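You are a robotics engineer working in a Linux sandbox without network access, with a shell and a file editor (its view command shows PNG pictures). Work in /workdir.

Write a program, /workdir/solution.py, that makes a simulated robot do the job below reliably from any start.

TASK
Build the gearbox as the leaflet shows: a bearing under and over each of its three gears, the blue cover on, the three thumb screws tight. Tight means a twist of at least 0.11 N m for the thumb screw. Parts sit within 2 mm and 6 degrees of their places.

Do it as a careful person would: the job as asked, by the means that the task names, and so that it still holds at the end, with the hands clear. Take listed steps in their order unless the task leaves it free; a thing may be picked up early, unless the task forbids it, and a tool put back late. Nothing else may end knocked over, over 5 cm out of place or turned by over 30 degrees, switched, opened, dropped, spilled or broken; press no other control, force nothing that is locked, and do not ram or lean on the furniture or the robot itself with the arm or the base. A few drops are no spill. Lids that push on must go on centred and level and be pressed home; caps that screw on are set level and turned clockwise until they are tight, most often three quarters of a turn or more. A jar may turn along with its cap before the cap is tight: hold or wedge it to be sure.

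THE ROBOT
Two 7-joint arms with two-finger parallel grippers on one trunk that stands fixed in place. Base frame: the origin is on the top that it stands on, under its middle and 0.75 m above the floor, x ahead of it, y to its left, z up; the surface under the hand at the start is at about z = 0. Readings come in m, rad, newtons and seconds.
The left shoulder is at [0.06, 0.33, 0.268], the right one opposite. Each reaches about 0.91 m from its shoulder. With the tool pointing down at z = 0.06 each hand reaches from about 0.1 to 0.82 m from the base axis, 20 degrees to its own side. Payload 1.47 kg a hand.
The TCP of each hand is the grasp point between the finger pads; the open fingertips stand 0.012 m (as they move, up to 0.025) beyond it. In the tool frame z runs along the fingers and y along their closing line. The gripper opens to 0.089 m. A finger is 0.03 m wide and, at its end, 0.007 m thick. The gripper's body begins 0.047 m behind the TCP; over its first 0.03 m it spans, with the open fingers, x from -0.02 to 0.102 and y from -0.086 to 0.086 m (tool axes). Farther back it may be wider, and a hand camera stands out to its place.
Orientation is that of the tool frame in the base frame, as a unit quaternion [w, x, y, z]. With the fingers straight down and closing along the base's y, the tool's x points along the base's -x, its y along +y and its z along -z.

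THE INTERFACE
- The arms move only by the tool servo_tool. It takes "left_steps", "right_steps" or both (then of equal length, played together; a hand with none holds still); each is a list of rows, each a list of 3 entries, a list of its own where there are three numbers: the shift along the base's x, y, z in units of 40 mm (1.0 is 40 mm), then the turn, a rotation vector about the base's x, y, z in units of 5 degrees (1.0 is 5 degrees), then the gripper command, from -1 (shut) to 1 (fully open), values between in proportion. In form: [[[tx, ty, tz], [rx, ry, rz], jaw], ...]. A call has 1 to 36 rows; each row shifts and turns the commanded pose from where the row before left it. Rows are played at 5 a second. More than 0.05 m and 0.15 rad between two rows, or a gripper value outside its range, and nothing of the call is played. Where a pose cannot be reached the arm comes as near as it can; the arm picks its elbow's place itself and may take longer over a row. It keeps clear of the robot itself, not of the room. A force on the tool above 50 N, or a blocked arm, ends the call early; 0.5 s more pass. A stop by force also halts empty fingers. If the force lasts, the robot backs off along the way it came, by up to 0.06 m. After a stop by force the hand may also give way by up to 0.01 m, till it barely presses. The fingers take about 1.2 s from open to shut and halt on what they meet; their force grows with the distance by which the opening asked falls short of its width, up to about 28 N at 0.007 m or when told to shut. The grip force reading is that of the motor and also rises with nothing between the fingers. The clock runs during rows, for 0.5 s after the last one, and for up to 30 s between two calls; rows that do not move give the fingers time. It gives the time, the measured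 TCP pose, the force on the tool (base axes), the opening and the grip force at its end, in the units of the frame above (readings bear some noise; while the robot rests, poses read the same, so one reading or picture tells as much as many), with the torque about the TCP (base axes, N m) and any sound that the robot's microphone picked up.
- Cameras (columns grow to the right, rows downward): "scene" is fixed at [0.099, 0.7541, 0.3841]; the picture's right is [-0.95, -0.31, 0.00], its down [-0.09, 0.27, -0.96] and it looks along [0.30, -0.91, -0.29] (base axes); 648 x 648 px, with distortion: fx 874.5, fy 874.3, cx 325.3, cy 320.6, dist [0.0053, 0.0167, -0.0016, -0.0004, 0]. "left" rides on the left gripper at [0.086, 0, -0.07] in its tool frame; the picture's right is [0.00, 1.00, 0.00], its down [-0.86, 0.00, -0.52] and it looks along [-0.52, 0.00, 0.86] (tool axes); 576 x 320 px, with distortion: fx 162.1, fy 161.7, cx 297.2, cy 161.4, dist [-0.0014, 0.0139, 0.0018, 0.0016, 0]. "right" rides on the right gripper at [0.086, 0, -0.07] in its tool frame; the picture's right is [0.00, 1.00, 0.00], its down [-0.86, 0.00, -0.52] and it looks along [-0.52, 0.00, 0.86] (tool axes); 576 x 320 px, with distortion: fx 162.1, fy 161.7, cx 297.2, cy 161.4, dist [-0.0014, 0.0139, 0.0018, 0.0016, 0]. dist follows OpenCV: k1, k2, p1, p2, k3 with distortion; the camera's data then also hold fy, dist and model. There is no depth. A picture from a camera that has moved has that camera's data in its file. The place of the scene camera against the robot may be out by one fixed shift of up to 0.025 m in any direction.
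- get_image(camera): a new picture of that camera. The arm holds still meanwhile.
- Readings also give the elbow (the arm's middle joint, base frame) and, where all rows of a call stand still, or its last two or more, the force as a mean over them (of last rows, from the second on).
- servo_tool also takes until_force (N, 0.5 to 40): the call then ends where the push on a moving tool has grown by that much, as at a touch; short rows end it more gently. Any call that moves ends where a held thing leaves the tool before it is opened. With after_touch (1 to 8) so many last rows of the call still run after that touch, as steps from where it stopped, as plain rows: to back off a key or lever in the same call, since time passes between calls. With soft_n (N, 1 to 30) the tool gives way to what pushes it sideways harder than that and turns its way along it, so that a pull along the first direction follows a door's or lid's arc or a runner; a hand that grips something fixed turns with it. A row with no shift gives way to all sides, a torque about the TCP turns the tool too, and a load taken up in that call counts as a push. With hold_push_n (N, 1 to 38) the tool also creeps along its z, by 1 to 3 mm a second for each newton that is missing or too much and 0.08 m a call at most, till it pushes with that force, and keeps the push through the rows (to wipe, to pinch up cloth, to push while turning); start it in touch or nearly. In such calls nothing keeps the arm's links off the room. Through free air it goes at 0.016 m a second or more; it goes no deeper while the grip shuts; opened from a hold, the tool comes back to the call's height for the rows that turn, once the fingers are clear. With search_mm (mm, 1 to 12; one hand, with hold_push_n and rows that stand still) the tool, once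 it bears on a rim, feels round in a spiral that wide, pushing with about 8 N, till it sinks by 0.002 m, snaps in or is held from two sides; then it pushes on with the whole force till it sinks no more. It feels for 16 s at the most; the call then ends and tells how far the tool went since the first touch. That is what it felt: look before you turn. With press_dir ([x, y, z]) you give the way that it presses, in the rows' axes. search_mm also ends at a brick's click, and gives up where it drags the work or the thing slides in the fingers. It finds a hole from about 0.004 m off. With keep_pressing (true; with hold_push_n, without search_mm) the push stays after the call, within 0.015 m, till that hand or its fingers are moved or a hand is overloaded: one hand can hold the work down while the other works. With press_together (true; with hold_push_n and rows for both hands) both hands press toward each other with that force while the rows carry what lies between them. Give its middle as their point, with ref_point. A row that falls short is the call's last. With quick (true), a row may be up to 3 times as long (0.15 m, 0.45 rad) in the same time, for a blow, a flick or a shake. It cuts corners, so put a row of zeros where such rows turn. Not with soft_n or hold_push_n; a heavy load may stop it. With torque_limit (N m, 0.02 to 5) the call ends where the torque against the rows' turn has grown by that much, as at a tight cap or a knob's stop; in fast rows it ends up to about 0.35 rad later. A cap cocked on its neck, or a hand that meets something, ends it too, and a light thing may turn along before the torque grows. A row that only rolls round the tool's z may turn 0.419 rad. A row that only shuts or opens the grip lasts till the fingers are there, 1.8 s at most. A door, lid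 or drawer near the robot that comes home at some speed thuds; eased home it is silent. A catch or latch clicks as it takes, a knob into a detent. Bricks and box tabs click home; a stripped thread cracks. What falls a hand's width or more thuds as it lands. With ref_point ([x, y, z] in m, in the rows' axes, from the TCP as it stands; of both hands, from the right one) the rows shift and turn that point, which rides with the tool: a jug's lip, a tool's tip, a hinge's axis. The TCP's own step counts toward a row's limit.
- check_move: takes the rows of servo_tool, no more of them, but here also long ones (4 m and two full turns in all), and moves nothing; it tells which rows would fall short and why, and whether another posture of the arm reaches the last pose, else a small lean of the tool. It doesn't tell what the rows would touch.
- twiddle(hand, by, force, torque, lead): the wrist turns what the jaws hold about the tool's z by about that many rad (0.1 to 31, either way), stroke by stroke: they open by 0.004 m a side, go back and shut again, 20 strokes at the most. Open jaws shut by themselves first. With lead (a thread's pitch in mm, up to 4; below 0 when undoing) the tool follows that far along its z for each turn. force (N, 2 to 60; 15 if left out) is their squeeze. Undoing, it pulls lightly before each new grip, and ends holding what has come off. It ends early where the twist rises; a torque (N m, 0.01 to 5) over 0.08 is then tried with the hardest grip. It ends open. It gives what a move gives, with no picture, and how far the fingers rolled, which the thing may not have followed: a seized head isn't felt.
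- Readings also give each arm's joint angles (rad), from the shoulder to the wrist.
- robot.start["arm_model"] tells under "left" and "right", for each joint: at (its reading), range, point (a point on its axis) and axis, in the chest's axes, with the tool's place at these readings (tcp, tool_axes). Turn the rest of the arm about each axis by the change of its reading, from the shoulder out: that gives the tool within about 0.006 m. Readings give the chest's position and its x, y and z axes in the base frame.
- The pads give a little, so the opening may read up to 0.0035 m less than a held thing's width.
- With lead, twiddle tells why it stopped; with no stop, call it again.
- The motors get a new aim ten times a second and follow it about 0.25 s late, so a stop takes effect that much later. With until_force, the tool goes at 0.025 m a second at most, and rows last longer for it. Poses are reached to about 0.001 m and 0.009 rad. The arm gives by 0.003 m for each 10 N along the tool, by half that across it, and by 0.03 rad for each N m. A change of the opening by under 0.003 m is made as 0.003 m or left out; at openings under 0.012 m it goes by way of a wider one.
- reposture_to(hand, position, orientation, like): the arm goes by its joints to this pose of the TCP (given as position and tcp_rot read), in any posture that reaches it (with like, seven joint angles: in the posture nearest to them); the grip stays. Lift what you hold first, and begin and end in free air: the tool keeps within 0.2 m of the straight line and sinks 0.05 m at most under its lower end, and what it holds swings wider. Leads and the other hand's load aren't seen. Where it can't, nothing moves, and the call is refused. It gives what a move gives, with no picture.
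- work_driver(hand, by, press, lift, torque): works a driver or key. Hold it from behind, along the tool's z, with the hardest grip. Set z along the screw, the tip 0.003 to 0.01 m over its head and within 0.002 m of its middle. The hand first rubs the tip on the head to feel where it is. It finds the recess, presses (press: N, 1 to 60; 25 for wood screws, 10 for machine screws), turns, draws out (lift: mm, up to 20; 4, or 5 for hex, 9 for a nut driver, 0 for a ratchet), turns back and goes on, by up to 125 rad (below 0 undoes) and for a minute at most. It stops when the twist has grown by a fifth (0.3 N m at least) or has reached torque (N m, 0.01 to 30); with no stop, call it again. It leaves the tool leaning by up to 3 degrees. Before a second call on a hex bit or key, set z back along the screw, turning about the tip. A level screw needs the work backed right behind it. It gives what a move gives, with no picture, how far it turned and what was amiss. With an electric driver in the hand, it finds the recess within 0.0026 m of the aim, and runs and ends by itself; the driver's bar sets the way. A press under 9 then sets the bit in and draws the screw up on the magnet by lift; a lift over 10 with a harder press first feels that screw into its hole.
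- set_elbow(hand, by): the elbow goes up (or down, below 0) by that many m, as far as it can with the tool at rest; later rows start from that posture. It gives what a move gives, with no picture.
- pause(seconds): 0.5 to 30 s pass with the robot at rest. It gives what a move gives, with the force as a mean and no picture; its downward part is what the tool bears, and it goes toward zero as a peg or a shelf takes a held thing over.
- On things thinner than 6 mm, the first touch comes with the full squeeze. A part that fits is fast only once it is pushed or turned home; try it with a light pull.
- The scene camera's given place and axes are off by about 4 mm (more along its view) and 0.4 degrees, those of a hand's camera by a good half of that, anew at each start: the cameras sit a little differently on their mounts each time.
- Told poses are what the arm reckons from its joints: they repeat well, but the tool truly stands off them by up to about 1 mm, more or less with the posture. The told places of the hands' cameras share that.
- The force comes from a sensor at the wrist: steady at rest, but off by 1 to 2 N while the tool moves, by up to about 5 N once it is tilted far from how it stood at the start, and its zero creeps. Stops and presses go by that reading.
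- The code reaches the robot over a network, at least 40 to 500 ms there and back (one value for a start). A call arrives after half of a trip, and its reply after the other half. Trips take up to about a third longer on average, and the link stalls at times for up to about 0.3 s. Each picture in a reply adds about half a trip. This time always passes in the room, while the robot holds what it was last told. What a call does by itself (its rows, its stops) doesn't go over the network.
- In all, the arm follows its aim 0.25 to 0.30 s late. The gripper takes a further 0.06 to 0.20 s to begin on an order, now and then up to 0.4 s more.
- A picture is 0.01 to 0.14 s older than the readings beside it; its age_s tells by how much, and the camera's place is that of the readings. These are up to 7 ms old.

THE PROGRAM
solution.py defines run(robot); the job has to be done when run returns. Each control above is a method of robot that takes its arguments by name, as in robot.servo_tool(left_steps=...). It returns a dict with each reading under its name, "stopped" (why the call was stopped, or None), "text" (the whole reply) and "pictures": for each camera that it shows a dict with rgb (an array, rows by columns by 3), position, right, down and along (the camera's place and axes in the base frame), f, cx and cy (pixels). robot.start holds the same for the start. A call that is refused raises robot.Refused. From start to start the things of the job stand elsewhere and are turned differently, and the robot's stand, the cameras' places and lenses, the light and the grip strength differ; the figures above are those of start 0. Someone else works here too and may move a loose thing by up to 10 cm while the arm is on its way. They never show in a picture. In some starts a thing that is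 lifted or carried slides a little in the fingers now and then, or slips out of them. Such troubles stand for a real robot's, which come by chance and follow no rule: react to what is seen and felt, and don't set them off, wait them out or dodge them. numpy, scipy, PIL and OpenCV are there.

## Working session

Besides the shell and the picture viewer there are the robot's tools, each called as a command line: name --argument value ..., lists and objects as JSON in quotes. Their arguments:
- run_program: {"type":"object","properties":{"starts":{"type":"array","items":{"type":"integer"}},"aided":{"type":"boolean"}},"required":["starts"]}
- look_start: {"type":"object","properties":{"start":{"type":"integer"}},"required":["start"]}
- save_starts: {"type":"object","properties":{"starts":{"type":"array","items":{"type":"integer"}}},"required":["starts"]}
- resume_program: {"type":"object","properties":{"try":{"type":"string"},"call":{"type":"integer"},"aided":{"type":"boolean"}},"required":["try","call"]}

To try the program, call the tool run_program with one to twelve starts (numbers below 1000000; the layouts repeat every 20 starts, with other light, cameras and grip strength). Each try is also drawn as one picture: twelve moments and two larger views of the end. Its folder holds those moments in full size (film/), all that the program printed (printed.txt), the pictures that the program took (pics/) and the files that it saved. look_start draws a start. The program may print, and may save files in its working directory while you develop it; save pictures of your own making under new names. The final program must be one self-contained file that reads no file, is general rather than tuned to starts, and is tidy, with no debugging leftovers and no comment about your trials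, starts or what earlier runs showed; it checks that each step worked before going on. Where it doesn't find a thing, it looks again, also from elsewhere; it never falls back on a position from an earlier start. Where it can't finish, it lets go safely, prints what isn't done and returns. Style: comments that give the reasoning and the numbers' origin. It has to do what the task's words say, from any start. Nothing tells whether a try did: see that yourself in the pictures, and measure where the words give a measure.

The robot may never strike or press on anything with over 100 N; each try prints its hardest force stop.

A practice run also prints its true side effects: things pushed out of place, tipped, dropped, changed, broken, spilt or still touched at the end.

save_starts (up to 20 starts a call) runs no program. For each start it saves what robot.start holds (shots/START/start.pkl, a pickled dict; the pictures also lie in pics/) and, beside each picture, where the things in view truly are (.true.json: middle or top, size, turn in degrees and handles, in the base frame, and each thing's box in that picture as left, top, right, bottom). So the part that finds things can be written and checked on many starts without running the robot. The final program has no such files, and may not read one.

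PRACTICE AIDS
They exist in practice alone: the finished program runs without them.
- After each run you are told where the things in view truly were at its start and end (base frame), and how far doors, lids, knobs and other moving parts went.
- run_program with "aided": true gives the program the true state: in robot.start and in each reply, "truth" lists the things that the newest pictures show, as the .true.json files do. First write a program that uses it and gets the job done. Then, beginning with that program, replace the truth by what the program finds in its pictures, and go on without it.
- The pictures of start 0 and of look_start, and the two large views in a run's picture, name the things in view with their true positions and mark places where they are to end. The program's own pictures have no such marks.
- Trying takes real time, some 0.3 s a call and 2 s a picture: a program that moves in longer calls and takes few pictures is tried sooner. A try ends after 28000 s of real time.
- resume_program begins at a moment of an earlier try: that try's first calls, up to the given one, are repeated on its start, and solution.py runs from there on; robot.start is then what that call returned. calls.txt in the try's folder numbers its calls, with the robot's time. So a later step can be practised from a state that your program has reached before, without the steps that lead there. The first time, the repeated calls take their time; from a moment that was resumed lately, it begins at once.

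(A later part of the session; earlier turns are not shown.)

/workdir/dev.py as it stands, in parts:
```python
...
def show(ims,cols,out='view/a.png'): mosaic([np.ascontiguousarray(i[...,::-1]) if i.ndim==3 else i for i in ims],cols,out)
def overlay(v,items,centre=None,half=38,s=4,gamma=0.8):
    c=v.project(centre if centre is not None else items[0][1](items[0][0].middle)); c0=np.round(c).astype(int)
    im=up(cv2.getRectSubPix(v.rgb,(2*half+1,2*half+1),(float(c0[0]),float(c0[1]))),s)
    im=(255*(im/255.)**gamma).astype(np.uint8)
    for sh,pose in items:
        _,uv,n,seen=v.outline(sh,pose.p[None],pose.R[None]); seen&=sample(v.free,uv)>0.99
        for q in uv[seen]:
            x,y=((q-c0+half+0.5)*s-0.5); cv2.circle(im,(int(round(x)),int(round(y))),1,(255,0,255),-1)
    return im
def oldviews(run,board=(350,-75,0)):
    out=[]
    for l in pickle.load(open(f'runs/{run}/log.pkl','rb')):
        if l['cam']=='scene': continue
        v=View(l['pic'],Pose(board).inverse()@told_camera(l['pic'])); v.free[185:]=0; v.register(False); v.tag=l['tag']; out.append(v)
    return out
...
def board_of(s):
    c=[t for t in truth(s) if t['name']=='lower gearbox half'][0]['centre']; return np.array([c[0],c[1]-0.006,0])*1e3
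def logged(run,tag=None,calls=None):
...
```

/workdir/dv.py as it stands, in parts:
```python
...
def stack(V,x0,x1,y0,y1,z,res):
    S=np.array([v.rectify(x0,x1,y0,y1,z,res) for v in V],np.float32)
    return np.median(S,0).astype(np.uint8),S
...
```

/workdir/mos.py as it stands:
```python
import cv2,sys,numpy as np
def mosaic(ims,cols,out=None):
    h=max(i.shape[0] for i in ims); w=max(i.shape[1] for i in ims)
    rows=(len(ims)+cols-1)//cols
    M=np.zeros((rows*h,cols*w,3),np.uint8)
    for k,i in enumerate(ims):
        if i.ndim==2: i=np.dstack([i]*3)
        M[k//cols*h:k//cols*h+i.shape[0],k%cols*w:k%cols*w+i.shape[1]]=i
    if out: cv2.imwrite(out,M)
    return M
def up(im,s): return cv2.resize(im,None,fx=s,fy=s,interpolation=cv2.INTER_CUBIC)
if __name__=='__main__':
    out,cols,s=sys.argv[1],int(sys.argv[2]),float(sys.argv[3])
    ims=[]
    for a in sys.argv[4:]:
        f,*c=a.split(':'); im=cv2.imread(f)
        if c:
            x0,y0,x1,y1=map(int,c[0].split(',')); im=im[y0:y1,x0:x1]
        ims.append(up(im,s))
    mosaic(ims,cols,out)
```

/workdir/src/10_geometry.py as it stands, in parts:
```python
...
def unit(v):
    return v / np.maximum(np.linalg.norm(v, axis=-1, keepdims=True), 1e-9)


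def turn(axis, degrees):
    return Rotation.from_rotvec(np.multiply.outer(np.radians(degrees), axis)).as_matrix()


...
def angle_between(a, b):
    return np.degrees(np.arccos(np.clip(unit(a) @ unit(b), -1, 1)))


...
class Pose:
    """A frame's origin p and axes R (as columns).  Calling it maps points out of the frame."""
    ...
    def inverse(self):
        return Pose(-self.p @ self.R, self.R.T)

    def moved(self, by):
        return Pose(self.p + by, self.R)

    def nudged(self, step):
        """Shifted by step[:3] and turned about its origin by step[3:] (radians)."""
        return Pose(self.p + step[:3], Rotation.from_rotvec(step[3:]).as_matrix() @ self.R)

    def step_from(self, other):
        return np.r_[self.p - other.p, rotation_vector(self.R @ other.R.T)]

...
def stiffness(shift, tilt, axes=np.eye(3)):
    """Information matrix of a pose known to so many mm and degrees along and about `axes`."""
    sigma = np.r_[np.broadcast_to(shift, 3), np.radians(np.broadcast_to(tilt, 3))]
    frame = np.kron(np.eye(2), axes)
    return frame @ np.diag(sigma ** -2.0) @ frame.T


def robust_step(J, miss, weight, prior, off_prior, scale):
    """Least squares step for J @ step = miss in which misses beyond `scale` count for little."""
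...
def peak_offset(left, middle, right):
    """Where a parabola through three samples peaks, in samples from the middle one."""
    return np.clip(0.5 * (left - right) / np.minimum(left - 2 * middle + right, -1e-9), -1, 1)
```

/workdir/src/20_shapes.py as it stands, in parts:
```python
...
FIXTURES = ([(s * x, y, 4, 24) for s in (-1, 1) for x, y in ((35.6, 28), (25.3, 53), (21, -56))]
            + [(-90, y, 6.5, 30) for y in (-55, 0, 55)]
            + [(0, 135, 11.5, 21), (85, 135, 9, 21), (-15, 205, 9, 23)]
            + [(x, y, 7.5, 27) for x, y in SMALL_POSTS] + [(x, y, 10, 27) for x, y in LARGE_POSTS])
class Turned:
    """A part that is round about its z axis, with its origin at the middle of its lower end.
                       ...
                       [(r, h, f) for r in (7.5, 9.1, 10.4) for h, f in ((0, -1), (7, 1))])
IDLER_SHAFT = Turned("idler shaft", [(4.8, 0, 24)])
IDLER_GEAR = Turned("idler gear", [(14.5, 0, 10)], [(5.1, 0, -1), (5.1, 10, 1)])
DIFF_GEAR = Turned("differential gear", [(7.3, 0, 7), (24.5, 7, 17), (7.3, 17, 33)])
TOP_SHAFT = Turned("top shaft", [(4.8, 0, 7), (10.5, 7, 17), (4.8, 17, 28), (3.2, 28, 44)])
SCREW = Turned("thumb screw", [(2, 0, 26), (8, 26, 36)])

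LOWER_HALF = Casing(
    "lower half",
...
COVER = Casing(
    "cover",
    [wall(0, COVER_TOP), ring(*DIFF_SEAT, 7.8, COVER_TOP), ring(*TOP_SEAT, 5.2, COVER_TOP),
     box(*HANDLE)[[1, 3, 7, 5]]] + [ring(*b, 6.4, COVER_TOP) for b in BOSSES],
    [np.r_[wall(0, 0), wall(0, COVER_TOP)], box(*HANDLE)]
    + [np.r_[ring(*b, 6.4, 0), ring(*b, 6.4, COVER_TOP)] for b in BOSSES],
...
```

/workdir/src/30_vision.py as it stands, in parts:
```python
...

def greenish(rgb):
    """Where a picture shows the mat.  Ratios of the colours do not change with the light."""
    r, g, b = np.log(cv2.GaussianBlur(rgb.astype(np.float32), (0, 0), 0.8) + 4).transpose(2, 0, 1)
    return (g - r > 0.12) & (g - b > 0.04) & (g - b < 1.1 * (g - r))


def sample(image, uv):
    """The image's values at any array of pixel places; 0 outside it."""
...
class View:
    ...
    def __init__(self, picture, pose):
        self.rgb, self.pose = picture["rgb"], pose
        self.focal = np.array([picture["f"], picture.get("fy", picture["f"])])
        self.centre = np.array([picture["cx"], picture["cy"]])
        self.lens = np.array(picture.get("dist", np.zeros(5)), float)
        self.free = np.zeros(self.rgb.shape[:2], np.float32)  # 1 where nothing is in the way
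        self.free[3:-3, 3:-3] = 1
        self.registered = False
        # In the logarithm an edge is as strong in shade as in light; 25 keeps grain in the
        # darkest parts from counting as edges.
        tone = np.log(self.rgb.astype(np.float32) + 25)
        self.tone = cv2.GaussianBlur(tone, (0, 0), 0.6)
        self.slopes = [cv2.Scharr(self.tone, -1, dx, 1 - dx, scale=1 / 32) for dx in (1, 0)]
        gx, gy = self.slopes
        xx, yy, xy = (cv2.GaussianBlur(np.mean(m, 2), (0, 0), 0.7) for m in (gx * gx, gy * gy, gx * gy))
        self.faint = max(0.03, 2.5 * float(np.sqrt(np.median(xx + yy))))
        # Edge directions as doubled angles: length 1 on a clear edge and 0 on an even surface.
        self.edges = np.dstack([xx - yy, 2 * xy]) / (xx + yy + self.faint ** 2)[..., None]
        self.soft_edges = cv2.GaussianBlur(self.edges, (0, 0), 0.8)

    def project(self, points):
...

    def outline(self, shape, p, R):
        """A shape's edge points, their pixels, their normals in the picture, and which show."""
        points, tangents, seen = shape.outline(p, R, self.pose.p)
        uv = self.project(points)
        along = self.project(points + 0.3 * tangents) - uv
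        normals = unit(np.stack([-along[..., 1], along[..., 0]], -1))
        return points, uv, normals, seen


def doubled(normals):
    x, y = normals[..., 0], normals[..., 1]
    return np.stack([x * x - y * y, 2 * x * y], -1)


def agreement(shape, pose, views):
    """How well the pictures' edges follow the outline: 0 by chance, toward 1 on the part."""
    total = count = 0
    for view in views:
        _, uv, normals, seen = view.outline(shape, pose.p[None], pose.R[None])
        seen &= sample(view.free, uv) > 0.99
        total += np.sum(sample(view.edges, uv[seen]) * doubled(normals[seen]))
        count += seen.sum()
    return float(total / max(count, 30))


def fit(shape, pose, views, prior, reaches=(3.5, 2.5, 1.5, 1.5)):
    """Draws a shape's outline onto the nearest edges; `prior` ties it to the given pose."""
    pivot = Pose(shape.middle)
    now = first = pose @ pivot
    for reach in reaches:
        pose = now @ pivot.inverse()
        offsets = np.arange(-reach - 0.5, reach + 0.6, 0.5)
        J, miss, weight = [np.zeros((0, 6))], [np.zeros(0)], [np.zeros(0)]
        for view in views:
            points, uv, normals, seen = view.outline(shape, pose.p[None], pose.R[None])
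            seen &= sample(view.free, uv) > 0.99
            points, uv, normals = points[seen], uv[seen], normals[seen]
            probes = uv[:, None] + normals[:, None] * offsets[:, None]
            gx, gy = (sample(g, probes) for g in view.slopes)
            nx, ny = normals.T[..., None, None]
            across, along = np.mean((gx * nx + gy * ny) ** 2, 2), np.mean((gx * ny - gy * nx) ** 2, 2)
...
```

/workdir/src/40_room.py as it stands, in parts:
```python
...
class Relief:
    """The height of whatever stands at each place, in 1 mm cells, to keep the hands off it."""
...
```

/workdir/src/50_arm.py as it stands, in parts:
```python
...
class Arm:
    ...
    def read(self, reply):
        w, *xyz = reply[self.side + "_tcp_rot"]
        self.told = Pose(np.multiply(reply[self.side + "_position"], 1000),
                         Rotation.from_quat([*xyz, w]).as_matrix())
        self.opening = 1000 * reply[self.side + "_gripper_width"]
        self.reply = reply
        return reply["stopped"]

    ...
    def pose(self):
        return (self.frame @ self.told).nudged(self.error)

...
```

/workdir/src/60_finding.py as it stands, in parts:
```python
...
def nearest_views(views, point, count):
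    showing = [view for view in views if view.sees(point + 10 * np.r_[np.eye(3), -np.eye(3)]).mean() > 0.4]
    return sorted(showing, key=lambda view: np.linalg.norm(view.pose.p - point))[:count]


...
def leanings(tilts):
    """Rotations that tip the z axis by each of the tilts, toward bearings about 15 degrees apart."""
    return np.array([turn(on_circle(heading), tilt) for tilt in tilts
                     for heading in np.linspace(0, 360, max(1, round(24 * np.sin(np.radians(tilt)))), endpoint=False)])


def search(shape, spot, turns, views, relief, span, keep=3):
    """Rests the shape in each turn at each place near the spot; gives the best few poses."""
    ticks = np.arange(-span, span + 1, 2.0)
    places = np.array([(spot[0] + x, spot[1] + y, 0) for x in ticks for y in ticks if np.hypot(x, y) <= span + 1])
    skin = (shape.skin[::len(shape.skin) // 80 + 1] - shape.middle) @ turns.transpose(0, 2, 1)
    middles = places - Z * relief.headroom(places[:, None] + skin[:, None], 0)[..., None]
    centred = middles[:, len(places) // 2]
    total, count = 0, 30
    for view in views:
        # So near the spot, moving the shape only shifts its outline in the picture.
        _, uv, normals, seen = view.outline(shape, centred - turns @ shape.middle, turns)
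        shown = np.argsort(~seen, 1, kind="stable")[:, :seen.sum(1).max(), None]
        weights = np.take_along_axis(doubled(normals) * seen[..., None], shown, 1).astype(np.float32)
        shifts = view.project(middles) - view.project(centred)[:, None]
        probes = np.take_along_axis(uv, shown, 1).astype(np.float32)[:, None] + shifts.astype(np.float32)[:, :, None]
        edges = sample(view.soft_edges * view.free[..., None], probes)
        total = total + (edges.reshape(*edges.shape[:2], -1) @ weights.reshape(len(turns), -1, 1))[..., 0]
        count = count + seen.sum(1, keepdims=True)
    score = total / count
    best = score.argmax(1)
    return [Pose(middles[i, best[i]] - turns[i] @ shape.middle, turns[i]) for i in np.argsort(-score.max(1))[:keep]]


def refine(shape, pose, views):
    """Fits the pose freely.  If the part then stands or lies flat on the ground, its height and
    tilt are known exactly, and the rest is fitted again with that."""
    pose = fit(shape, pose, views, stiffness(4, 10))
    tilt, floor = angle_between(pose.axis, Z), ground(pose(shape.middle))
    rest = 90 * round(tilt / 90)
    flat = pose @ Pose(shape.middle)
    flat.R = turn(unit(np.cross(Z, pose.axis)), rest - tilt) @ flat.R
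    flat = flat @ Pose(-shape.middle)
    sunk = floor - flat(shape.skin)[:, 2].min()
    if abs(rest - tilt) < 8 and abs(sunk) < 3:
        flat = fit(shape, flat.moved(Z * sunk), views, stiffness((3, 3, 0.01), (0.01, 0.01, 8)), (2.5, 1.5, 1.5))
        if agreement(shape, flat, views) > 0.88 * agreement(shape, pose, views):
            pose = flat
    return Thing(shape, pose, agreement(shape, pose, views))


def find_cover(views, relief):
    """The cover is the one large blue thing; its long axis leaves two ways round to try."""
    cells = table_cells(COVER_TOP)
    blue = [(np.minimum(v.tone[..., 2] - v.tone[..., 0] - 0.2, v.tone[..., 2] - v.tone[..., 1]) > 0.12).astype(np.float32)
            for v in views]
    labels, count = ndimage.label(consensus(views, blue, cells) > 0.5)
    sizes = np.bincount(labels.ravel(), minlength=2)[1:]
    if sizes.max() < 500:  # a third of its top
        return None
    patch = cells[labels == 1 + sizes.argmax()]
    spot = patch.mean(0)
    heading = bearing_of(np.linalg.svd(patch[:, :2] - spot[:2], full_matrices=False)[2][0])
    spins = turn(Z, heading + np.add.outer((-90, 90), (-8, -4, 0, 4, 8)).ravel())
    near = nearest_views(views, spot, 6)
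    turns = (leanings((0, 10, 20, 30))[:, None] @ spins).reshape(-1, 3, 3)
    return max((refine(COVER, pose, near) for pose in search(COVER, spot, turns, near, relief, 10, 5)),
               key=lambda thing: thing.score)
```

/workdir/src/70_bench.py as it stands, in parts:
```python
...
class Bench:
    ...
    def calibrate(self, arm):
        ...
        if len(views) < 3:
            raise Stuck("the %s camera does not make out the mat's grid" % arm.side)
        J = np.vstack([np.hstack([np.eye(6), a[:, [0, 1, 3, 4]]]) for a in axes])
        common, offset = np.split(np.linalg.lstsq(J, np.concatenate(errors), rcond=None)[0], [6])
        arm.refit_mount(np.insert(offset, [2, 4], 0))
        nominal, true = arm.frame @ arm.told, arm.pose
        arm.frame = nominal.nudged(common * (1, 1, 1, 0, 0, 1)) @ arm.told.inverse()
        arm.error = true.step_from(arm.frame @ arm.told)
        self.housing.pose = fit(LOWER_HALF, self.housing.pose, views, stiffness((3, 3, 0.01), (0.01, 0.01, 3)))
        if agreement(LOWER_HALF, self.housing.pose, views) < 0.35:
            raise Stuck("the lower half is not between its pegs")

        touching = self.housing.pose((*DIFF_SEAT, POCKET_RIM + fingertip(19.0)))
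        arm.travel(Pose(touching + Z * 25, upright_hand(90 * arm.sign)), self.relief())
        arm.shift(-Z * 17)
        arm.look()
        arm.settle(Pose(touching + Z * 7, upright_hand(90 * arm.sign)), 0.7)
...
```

View /workdir/view/a.png

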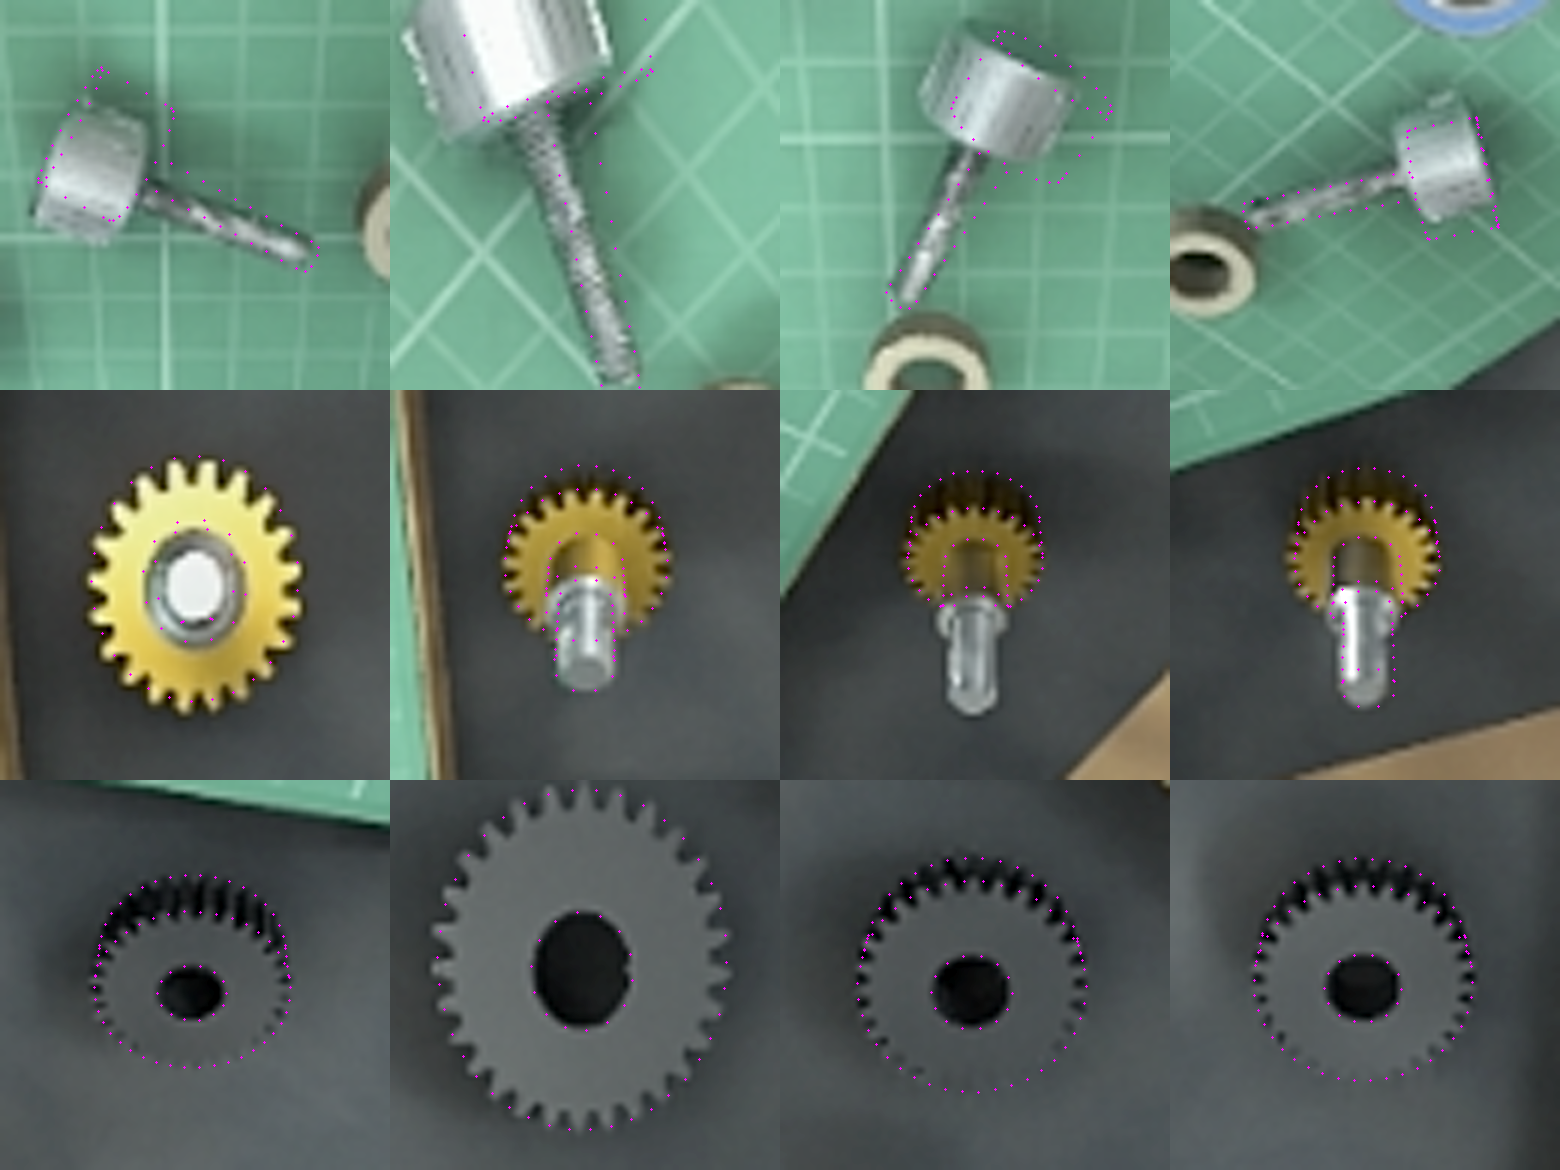

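```bash
cd /workdir; python3 - <<'E'
s=open('src/30_vision.py').read()
i=s.index('    def outline(self, shape'); 
s=s[:i]+'''    def outline(self, shape, p, R):
        """A shape's edge points, their pixels, 1 mm along the edge in pixels, and which show."""
        points, tangents, seen = shape.outline(p, R, self.pose.p)
        uv = self.project(points)
        return points, uv, (self.project(points + 0.2 * tangents) - uv) * 5, seen

    def probe(self, shape, pose, offsets):
        """For each visible edge point, at each offset across the edge (in pixels): how steeply
        the picture changes, and how clearly that is an edge of the right direction (-1 to 1)."""
        points, uv, along, seen = self.outline(shape, pose.p[None], pose.R[None])
        seen &= sample(self.free, uv) > 0.99
        points, uv, along = points[seen], uv[seen], along[seen]
        normals = unit(along[:, ::-1] * (-1, 1))
        probes = uv[:, None] + normals[:, None] * np.reshape(offsets, (-1, 1))
        # Three samples a third of a gear tooth apart smooth the teeth away.
        gx, gy = (sum(sample(g, probes + k * along[:, None]) for k in (-1.05, 0, 1.05)) / 3 for g in self.slopes)
        nx, ny = normals.T[..., None, None]
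        across, lengthwise = np.mean((gx * nx + gy * ny) ** 2, 2), np.mean((gx * ny - gy * nx) ** 2, 2)
        return points, normals, np.sqrt(across), (across - lengthwise) / (across + lengthwise + self.faint ** 2)


def agreement(shape, pose, views):
    """How well the pictures' edges follow the outline: 0 by chance, toward 1 on the part."""
    clear = np.concatenate([[]] + [view.probe(shape, pose, [0])[3][:, 0] for view in views])
    return float(clear.sum() / max(len(clear), 30))


def fit(shape, pose, views, prior, reaches=(3.5, 2.5, 1.5, 1.5)):
    """Draws a shape's outline onto the nearest edges; `prior` ties it to the given pose."""
    pivot = Pose(shape.middle)
    now = first = pose @ pivot
    for reach in reaches:
        offsets = np.arange(-reach - 0.5, reach + 0.6, 0.5)
        J, miss, weight = [np.zeros((0, 6))], [np.zeros(0)], [np.zeros(0)]
        for view in views:
            points, normals, slope, clear = view.probe(shape, now @ pivot.inverse(), offsets)
            peaks = (slope[:, 1:-1] >= slope[:, :-2]) & (slope[:, 1:-1] >= slope[:, 2:])
            clear = peaks * np.maximum(clear[:, 1:-1], 0)
            row = np.arange(len(points))
            k = np.argmax(clear * (slope ** POW * np.exp(-0.7 * (offsets / reach) ** 2))[:, 1:-1], 1)
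            miss.append(offsets[k + 1] + 0.5 * peak_offset(*(slope[row, k + d] for d in range(3))))
            weight.append(clear[row, k])
            moves = view.project(points + 0.1 * np.eye(3)[:, None]) - view.project(points)
            pull = 10 * np.sum(moves * normals, 2).T
            J.append(np.hstack([pull, np.cross(points - now.p, pull)]))
        now = now.nudged(robust_step(np.vstack(J), np.concatenate(miss), np.concatenate(weight),
                                     prior, now.step_from(first), 0.4 + 0.4 * reach))
    return now @ pivot.inverse()
'''
s=s.replace('''        self.slopes = [cv2.Scharr(self.tone, -1, dx, 1 - dx, scale=1 / 32) for dx in (1, 0)]
''','''        # Changes of hue count for more than changes of brightness, which glints and shadows make too.
        stressed = self.tone + HUE * (self.tone - self.tone.mean(2, keepdims=True))
        self.slopes = [cv2.Scharr(stressed, -1, dx, 1 - dx, scale=1 / 32) for dx in (1, 0)]
''').replace("def greenish","HUE=1.5;POW=0.3;FAINT=0.03\ndef greenish").replace("max(0.03, 2.5","max(FAINT, 2.5")
open('src/30_vision.py','w').write(s)
s=open('src/60_finding.py').read()
s=s.replace('''        _, uv, normals, seen = view.outline(shape, centred - turns @ shape.middle, turns)
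        shown = np.argsort(~seen, 1, kind="stable")[:, :seen.sum(1).max(), None]
        weights = np.take_along_axis(doubled(normals) * seen[..., None], shown, 1).astype(np.float32)
''','''        _, uv, along, seen = view.outline(shape, centred - turns @ shape.middle, turns)
        x, y = np.moveaxis(unit(along) * seen[..., None], -1, 0)
        shown = np.argsort(~seen, 1, kind="stable")[:, :seen.sum(1).max(), None]
        weights = np.take_along_axis(np.stack([y * y - x * x, -2 * x * y], -1), shown, 1).astype(np.float32)
''')
s=s.replace('''def search(shape, spot, turns, views, relief, span, keep=3):
    """Rests the shape in each turn at each place near the spot; gives the best few poses."""
    ticks = np.arange(-span, span + 1, 2.0)
''','''def search(shape, spot, turns, views, relief, span, keep, step=2.0):
    """Rests the shape in each turn at each place near the spot; gives the best few poses."""
    ticks = np.arange(-span, span + 0.1, step)
''')
s=s.replace('''def find_cover(''','''def locate(shape, spot, turns, views, relief, span):
    """The best pose of a shape near a spot: a coarse search, a fine one, and a fit."""
    found = []
    for rough in search(shape, spot, turns, views, relief, span, 4):
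        nearby = rough.R @ np.array([turn(X, a) @ turn(Y, b) for a in (-6, 0, 6) for b in (-6, 0, 6)])
        found += search(shape, rough(shape.middle), nearby, views, relief, 4, 1, 1.0)
    return max((refine(shape, pose, views) for pose in found), key=lambda thing: thing.score)


def find_cover(''')
s=s.replace('''    return max((refine(COVER, pose, near) for pose in search(COVER, spot, turns, near, relief, 10, 5)),
               key=lambda thing: thing.score)
''','''    return locate(COVER, spot, turns, near, relief, 10)
''')
open('src/60_finding.py','w').write(s)
s=open('src/20_shapes.py').read()
s=s.replace('[(14.5, 0, 10)]','[(13.5, 0, 10)]').replace('(10.5, 7, 17)','(9.5, 7, 17)')
open('src/20_shapes.py','w').write(s)
s=open('dev.py').read().replace("_,uv,n,seen=v.outline","_,uv,_n,seen=v.outline")
open('dev.py','w').write(s)
E
cat > /tmp/a.py <<'E'
exec(open('dev.py').read())
B=board_of(0); rel=Relief([])
turns=leanings((0,20,40,70,90,110))
for HUE,FAINT in ((0,0.03),(1.5,0.03),(1.5,0.06),(3,0.06)):
  V=oldviews('005_start0'); print(HUE,FAINT,V[0].faint)
  for tag,sh,c in (('screw',SCREW,(302,134,24)),('top',TOP_SHAFT,(258,207,22)),('idler',IDLER_GEAR,(176,89,5)),('shaft',IDLER_SHAFT,(446,173,28)),('diff',DIFF_GEAR,(188,-126,18))):
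    W=[v for v in V if v.tag==tag]
    for v in W: v.free[3:-3,3:-3]=1; v.free[195:]=0
    r=locate(sh,np.array(c)-B,turns,W,rel,6)
    one=np.array([fit(sh,r.pose.moved((.7,-.7,0)),[v],stiffness((3,3,.01),(.01,.01,5)))(sh.middle)-r.middle for v in W])
    free=fit(sh,r.pose,W,stiffness(4,10))
    print('  ',tag,r.middle+B-c,'%.2f'%r.score,'single rms',np.sqrt((one**2).sum(1).mean()).round(2),'free',free(sh.middle)-r.middle,angle_between(free.axis,r.pose.axis).round(1))
E
python3 /tmp/a.py
```

```text
0 0.03 0.04324002657085657
   screw [ 0.55 -0.35 -0.  ] 0.47 single rms 0.87 free [0.   0.05 0.31] 0.6
   top [-0.76 -0.15 -0.  ] 0.64 single rms 1.15 free [ 0.    0.08 -0.83] 0.1
   idler [ 0.16  0.36 -0.  ] 0.69 single rms 0.33 free [-0.08 -0.42 -1.4 ] 3.8
   shaft [-0.06 -0.05 -0.  ] 0.65 single rms 0.45 free [ 0.16  0.01 -0.48] 1.4
   diff [-0.53  0.18 -0.43] 0.83 single rms 0.43 free [-0.01  0.09 -0.02] 0.2
1.5 0.03 0.04809773061424494
   screw [ 0.69 -0.05 -0.02] 0.54 single rms 0.89 free [ 0.05 -0.03  0.94] 1.9
   top [-0.83  0.07 -0.  ] 0.68 single rms 1.1 free [-0.01  0.38 -0.53] 1.8
   idler [ 0.16  0.36 -0.  ] 0.69 single rms 0.32 free [-0.09 -0.44 -1.44] 4.0
   shaft [-0.05 -0.03 -0.  ] 0.67 single rms 0.46 free [ 0.2   0.01 -0.61] 1.4
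   diff [-0.47  0.17 -0.4 ] 0.84 single rms 0.49 free [-0.06  0.06 -0.12] 0.3
1.5 0.06 0.06
   screw [ 1.08  0.78 -0.  ] 0.49 single rms 1.1 free [0.02 0.02 0.  ] 0.2
   top [-0.85  0.06 -0.  ] 0.64 single rms 1.07 free [-0.01  0.38 -0.5 ] 1.7
   idler [ 0.16  0.33 -0.  ] 0.62 single rms 0.26 free [-0.09 -0.4  -1.38] 3.5
   shaft [-0.07 -0.04 -0.  ] 0.58 single rms 0.47 free [ 0.26  0.01 -0.65] 1.5
   diff [-0.47  0.13 -0.45] 0.80 single rms 0.51 free [-0.07  0.11 -0.11] 0.5
3 0.06 0.06
   screw [ 0.79  0.18 -0.02] 0.56 single rms 0.62 free [0.25 0.51 0.13] 2.8
   top [-0.46  0.22 -0.  ] 0.66 single rms 1.13 free [ 0.16  0.19 -0.95] 1.9
   idler [ 0.16  0.34 -0.  ] 0.62 single rms 0.28 free [-0.09 -0.39 -1.36] 3.4
   shaft [-0.05 -0.02 -0.  ] 0.61 single rms 0.49 free [ 0.27  0.01 -0.77] 1.4
   diff [0.06 0.03 0.1 ] 0.83 single rms 0.78 free [0.03 0.29 0.26] 0.8
```

```bash
cd /workdir; python3 - <<'E'
s=open('src/30_vision.py').read()
i=s.index('def fit(shape'); 
s=s[:i]+'''def fit(shape, pose, views, shift, tilt, axes=np.eye(3)):
    """The pose near the given one that lays the outline best on the pictures' edges.

    shift (mm) and tilt (degrees) say how far off the pose may be, along and about `axes`.
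    Polished parts are full of glints that would trap a nearest-edge fit, so steps are drawn at
    random, and their spread is narrowed round the best ones.
    """
    pivot, random = Pose(shape.middle), np.random.default_rng(0)
    now = first = pose @ pivot
    sigma = np.r_[np.broadcast_to(shift, 3), np.radians(np.broadcast_to(tilt, 3))]
    basis = np.kron(np.eye(2), axes) * sigma
    offsets = np.arange(-7, 7.1, 0.25)
    done = np.zeros(6)
    for spread in (1.0, 0.25):
        J, merit = [np.zeros((0, 6))], [np.zeros((0, len(offsets)))]
        for view in views:
            points, normals, slope, clear = view.probe(shape, now @ pivot.inverse(), offsets)
            crest = slope / (ndimage.maximum_filter1d(slope, 9, 1) + 1e-6)
            merit.append(np.maximum(clear, 0) * slope ** POW * crest ** 3)
            moves = view.project(points + 0.1 * np.eye(3)[:, None]) - view.project(points)
            pull = 10 * np.sum(moves * normals, 2).T
            J.append(np.hstack([pull, np.cross(points - now.p, pull)]))
        J, merit = np.vstack(J) @ basis, np.vstack(merit).astype(np.float32)
        mean, scatter = np.zeros(6), spread * np.eye(6)
        for _ in range(7 if len(J) else 0):
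            steps = mean + random.standard_normal((500, 6)) @ scatter.T
            places = np.dstack(np.broadcast_arrays(4 * (steps @ J.T - offsets[0]), np.arange(len(J))))
            score = sample(merit, places).sum(1) - 0.4 * np.sum((done + steps) ** 2, 1)
            best = steps[np.argsort(-score)[:25]]
            mean, scatter = best.mean(0), np.linalg.cholesky(1.3 * np.cov(best.T) + 1e-8 * np.eye(6))
        done += mean
        now = first.nudged(basis @ done)
    return now @ pivot.inverse()
'''
open('src/30_vision.py','w').write(s)
s=open('src/60_finding.py').read()
s=s.replace("fit(shape, pose, views, stiffness(4, 10))","fit(shape, pose, views, 1.5, 4)").replace("stiffness((3, 3, 0.01), (0.01, 0.01, 8)), (2.5, 1.5, 1.5))","(1.5, 1.5, 0), (0, 0, 4))")
open('src/60_finding.py','w').write(s)
s=open('src/70_bench.py').read()
s=s.replace("stiffness((3, 3, 0.01), (0.01, 0.01, 3)))","(1.5, 1.5, 0), (0, 0, 1.5))")
open('src/70_bench.py','w').write(s)
s=open('/tmp/a.py').read()
s=s.replace("stiffness((3,3,.01),(.01,.01,5))","(1.5,1.5,0),(0,0,3)").replace("stiffness(4,10)","1.5,4").replace("for HUE,FAINT in ((0,0.03),(1.5,0.03),(1.5,0.06),(3,0.06))","for HUE,POW in ((1.5,0.3),(1.5,0.6),(3,0.3),(3,0.6))").replace("print(HUE,FAINT","t=time.time();print(HUE,POW")
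open('/tmp/a.py','w').write(s+"  print(time.time()-t)\n")
E
python3 /tmp/a.py
```

```text
1.5 0.3 0.04809773061424494
   screw [ 1.08  0.87 -0.07] 0.54 single rms 0.74 free [0.02 0.03 0.23] 0.4
   top [-1.16  0.11 -0.  ] 0.67 single rms 1.13 free [ 0.06  0.1  -0.14] 1.0
   idler [ 0.35  0.03 -1.07] 0.73 single rms 0.26 free [-0.18 -0.02 -0.29] 3.4
   shaft [-0.12 -0.02  0.  ] 0.67 single rms 0.56 free [ 0.27  0.05 -0.51] 1.3
   diff [-0.45  0.07 -0.41] 0.85 single rms 0.3 free [-0.03  0.   -0.02] 0.1
1.823986530303955
1.5 0.6 0.04809773061424494
   screw [ 1.11  0.87 -0.07] 0.54 single rms 0.75 free [-0.    0.01  0.14] 0.1
   top [-1.16  0.09 -0.  ] 0.67 single rms 1.06 free [ 0.07  0.09 -0.13] 0.8
   idler [ 0.52 -0.07 -0.63] 0.70 single rms 0.17 free [-0.3   0.12 -0.5 ] 4.9
   shaft [-0.16 -0.04  0.  ] 0.67 single rms 0.54 free [ 0.34  0.07 -0.58] 1.5
   diff [-0.46  0.1  -0.41] 0.85 single rms 0.29 free [-0.03  0.   -0.02] 0.1
2.0653393268585205
3 0.3 0.055370032787323
   screw [ 1.08  0.81 -0.06] 0.57 single rms 0.7 free [-0.03 -0.01  0.28] 0.3
   top [-1.05  0.13  0.  ] 0.68 single rms 1.04 free [ 0.18  0.28 -0.35] 1.4
   idler [0.2  0.48 0.  ] 0.68 single rms 0.54 free [-0.02 -0.47 -1.26] 5.0
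   shaft [-0.11 -0.01  0.  ] 0.67 single rms 0.6 free [ 0.31  0.06 -0.67] 1.4
   diff [-0.48  0.04 -0.43] 0.85 single rms 0.3 free [-0.01  0.01 -0.02] 0.1
1.9699113368988037
3 0.6 0.055370032787323
   screw [ 1.09  0.79 -0.06] 0.57 single rms 1.23 free [-0.01  0.02  0.24] 0.2
   top [-1.07  0.11 -0.  ] 0.68 single rms 1.04 free [ 0.23  0.35 -0.4 ] 1.5
   idler [0.19 0.4  0.  ] 0.68 single rms 0.4 free [-0.02 -0.41 -1.19] 4.8
   shaft [-0.15 -0.01  0.  ] 0.66 single rms 0.57 free [ 0.38  0.04 -0.68] 1.5
   diff [-0.48  0.04 -0.46] 0.85 single rms 0.3 free [-0.01  0.02 -0.01] 0.1
2.12435245513916
```

```bash
cd /workdir; cat > /tmp/a.py <<'E'
exec(open('dev.py').read())
B=board_of(0); rel=Relief([]); HUE=2
turns=leanings((0,20,40,70,90,110))
V=[v for v in oldviews('005_start0') if v.registered]
SV=logged('009_start0','survey')
def merit(sh,pose,W):
    m=[]
    for v in W:
        _,_,slope,clear=v.probe(sh,pose,np.arange(-1,1.1,.25)); m.append(np.maximum(clear[:,4],0)*(slope[:,4]/slope.max(1))**3*slope[:,4]**.3)
    return np.concatenate(m).mean()
M={'screw':(lambda a:Turned('s',[(a[0],a[3],a[1]),(a[2],a[1],a[4])]),[2,26,8,0,36],(302,134,24)),
 'top':(lambda a:Turned('t',[(a[0],0,7),(a[1],a[6],a[2]),(a[0],a[2],a[3]),(a[4],a[3],a[5])]),[4.8,9.5,17,28,3.2,44,7],(258,207,22)),
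 'idler':(lambda a:Turned('i',[(a[0],0,a[1])],[(a[2],0,-1),(a[2],a[1],1)]),[13.5,10,5.1],(176,89,5)),
 'shaft':(lambda a:Turned('h',[(a[0],0,a[1])]),[4.8,24],(446,173,28)),
 'diff':(lambda a:Turned('d',[(a[0],0,a[1]),(a[2],a[1],a[3]),(a[0],a[3],a[4])]),[7.3,7,24.5,17,33],(188,-126,18))}
for tag,(mk,a,c) in M.items():
    W=[v for v in V if v.tag==tag]
    for v in W: v.free[3:-3,3:-3]=1; v.free[195:]=0
    a=np.array(a,float); pose=locate(mk(a),np.array(c)-B,turns,W,rel,6).pose; m0=merit(mk(a),pose,W)
    for it in range(3):
        for k in range(len(a)):
            ds=np.arange(-1.5,1.51,0.1) if a[k]>6 or a[k]==0 else np.arange(-.8,.81,0.1)
            sc=[merit(mk(a+np.eye(len(a))[k]*d),pose,W) for d in ds]; a[k]+=ds[np.argmax(ndimage.gaussian_filter1d(sc,1.2))]
        pose=fit(mk(a),pose,W,(1,1,0.3*(tag=='diff')),(1*(tag=='diff'),1*(tag=='diff'),2))
    one=np.array([fit(mk(a),pose.moved((.7,-.7,0)),[v],(1.5,1.5,0),(0,0,3))(mk(a).middle)-pose(mk(a).middle) for v in W])
    print(tag,len(W),a,'%.3f %.3f'%(m0,merit(mk(a),pose,W)),pose(mk(a).middle)+B-c,np.sqrt((one**2).sum(1).mean()).round(2))
# fixtures
FV=oldviews('004_start0')
for x,y,r,top in FIXTURES:
    W=nearest_views(FV,np.array([x,y,20.]),6); best=[]
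    for rr in np.arange(r-2,r+2.1,.5):
        for tt in np.arange(top-6,top+10.1,1):
            sh=Turned('f',[(rr,0,max(tt-16,2.1))]); best.append((merit(sh,Pose((x,y,16)),W),rr,tt))
    print((x,y,r,top),np.array(max(best)),end='; ')
E
python3 /tmp/a.py
```

```text
screw 4 [ 2.  25.7  7.4  0.6 36.2] 0.231 0.248 [ 1.02  1.01 -0.07] 1.31
top 4 [ 4.7 10.6 17.  28.9  3.2 42.8  9. ] 0.322 0.473 [-0.19 -0.03 -0.6 ] 0.16
idler 4 [13.1  9.7  4.8] 0.308 0.369 [-0.06  0.15 -0.15] 0.26
shaft 4 [ 4.6 23.1] 0.274 0.324 [-0.13 -0.01 -0.45] 0.56
diff 6 [ 7.1  6.3 25.6 16.4 32. ] 0.375 0.509 [-0.16  0.14 -0.07] 0.19
(-35.6, 28, 4, 24) [ 0.36  3.5  24.  ]; (-25.3, 53, 4, 24) [ 0.33  3.5  24.  ]; (-21, -56, 4, 24) [ 0.31  4.   23.  ]; (35.6, 28, 4, 24) [ 0.34  3.5  24.  ]; (25.3, 53, 4, 24) [ 0.28  4.   23.  ]; (21, -56, 4, 24) [ 0.23  3.5  24.  ]; (-90, -55, 6.5, 30) [ 0.07  7.5  29.  ]; (-90, 0, 6.5, 30) [ 0.09  4.5  35.  ]; (-90, 55, 6.5, 30) [ 0.11  5.5  35.  ]; (0, 135, 11.5, 21) [ 0.46 11.   21.  ]; (85, 135, 9, 21) [ 0.42  8.5  21.  ]; (-15, 205, 9, 23) [ 0.46  8.5  23.  ]; (-25, -125, 7.5, 27) [ 0.34  8.   31.  ]; (-85, -125, 7.5, 27) [ 0.34  8.   31.  ]; (-25, -175, 7.5, 27) [ 0.29  7.5  27.  ]; (-85, -175, 7.5, 27) [ 0.37  8.5  31.  ]; (-85, 130, 10, 27) [ 0.27 10.5  31.  ]; (-85, 190, 10, 27) [ 0.3 10.5 31. ]; 
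```

```bash
cd /workdir; python3 - <<'E'
s=open('src/20_shapes.py').read()
i=s.index('IDLER_SHAFT = '); j=s.index('LOWER_HALF = ')
s=s[:i]+'''IDLER_SHAFT = Turned("idler shaft", [(4.7, 0.3, 23.7)])
IDLER_GEAR = Turned("idler gear", [(14.4, 0, 10)],
                    [(r, h, f) for r in (4.9, 12.6) for h, f in ((0, -1), (10, 1))])
DIFF_GEAR = Turned("differential gear", [(7.2, 0, 7), (25.5, 7, 17), (7.2, 17, 32.7)])
TOP_SHAFT = Turned("top shaft", [(4.7, 0, 7), (10.5, 7, 17), (4.7, 17, 29), (3.2, 29, 43.6)],
                   [(8.5, 7, -1), (8.5, 17, 1)])
SCREW = Turned("thumb screw", [(2, 0, 26), (8, 26, 36)])

'''+s[j:]
s=s.replace("(4.7, 0.3, 23.7)","(4.7, 0, 23.7)")
open('src/20_shapes.py','w').write(s)
E
sed -i 's/^HUE=1.5;/HUE=2;/' src/30_vision.py
cat > /tmp/a.py <<'E'
exec(open('dev.py').read())
B=board_of(0); rel=Relief([])
turns=leanings((0,20,40,70,90,110))
V=[v for v in oldviews('005_start0') if v.registered]
W=[v for v in V if v.tag=='screw']
for v in W: v.free[3:-3,3:-3]=1; v.free[195:]=0
r=locate(SCREW,np.array((302,134,24))-B,turns,W,rel,6); print(r.middle+B,r.pose.axis)
ims=[overlay(v,[(SCREW,r.pose)],centre=r.pose((0,0,27)),half=22,s=9,gamma=1) for v in W]
show(ims,4)
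FV=oldviews('004_start0')
for y in (-55,0,55):
    W=nearest_views(FV,np.array([-90,y,20.]),5); best=[]
    for rr in (5,5.5,6,6.5):
        for tt in (12,14,16,18,20):
            sh=Turned('f',[(rr,0,tt)]); p=fit(sh,Pose((-92,y,16)),W,(3,3,0),0); best.append((agreement(sh,p,W),rr,tt,*p.p))
    print(np.array(max(best)))
E
python3 /tmp/a.py
```

```text
[303.08 134.86  23.93] [-0.93  0.37  0.  ]
[  0.85   6.5   14.   -94.93 -55.    16.  ]
[  0.85   6.5   14.   -94.94  -0.01  16.  ]
[  0.86   6.5   14.   -94.98  54.95  16.  ]
```

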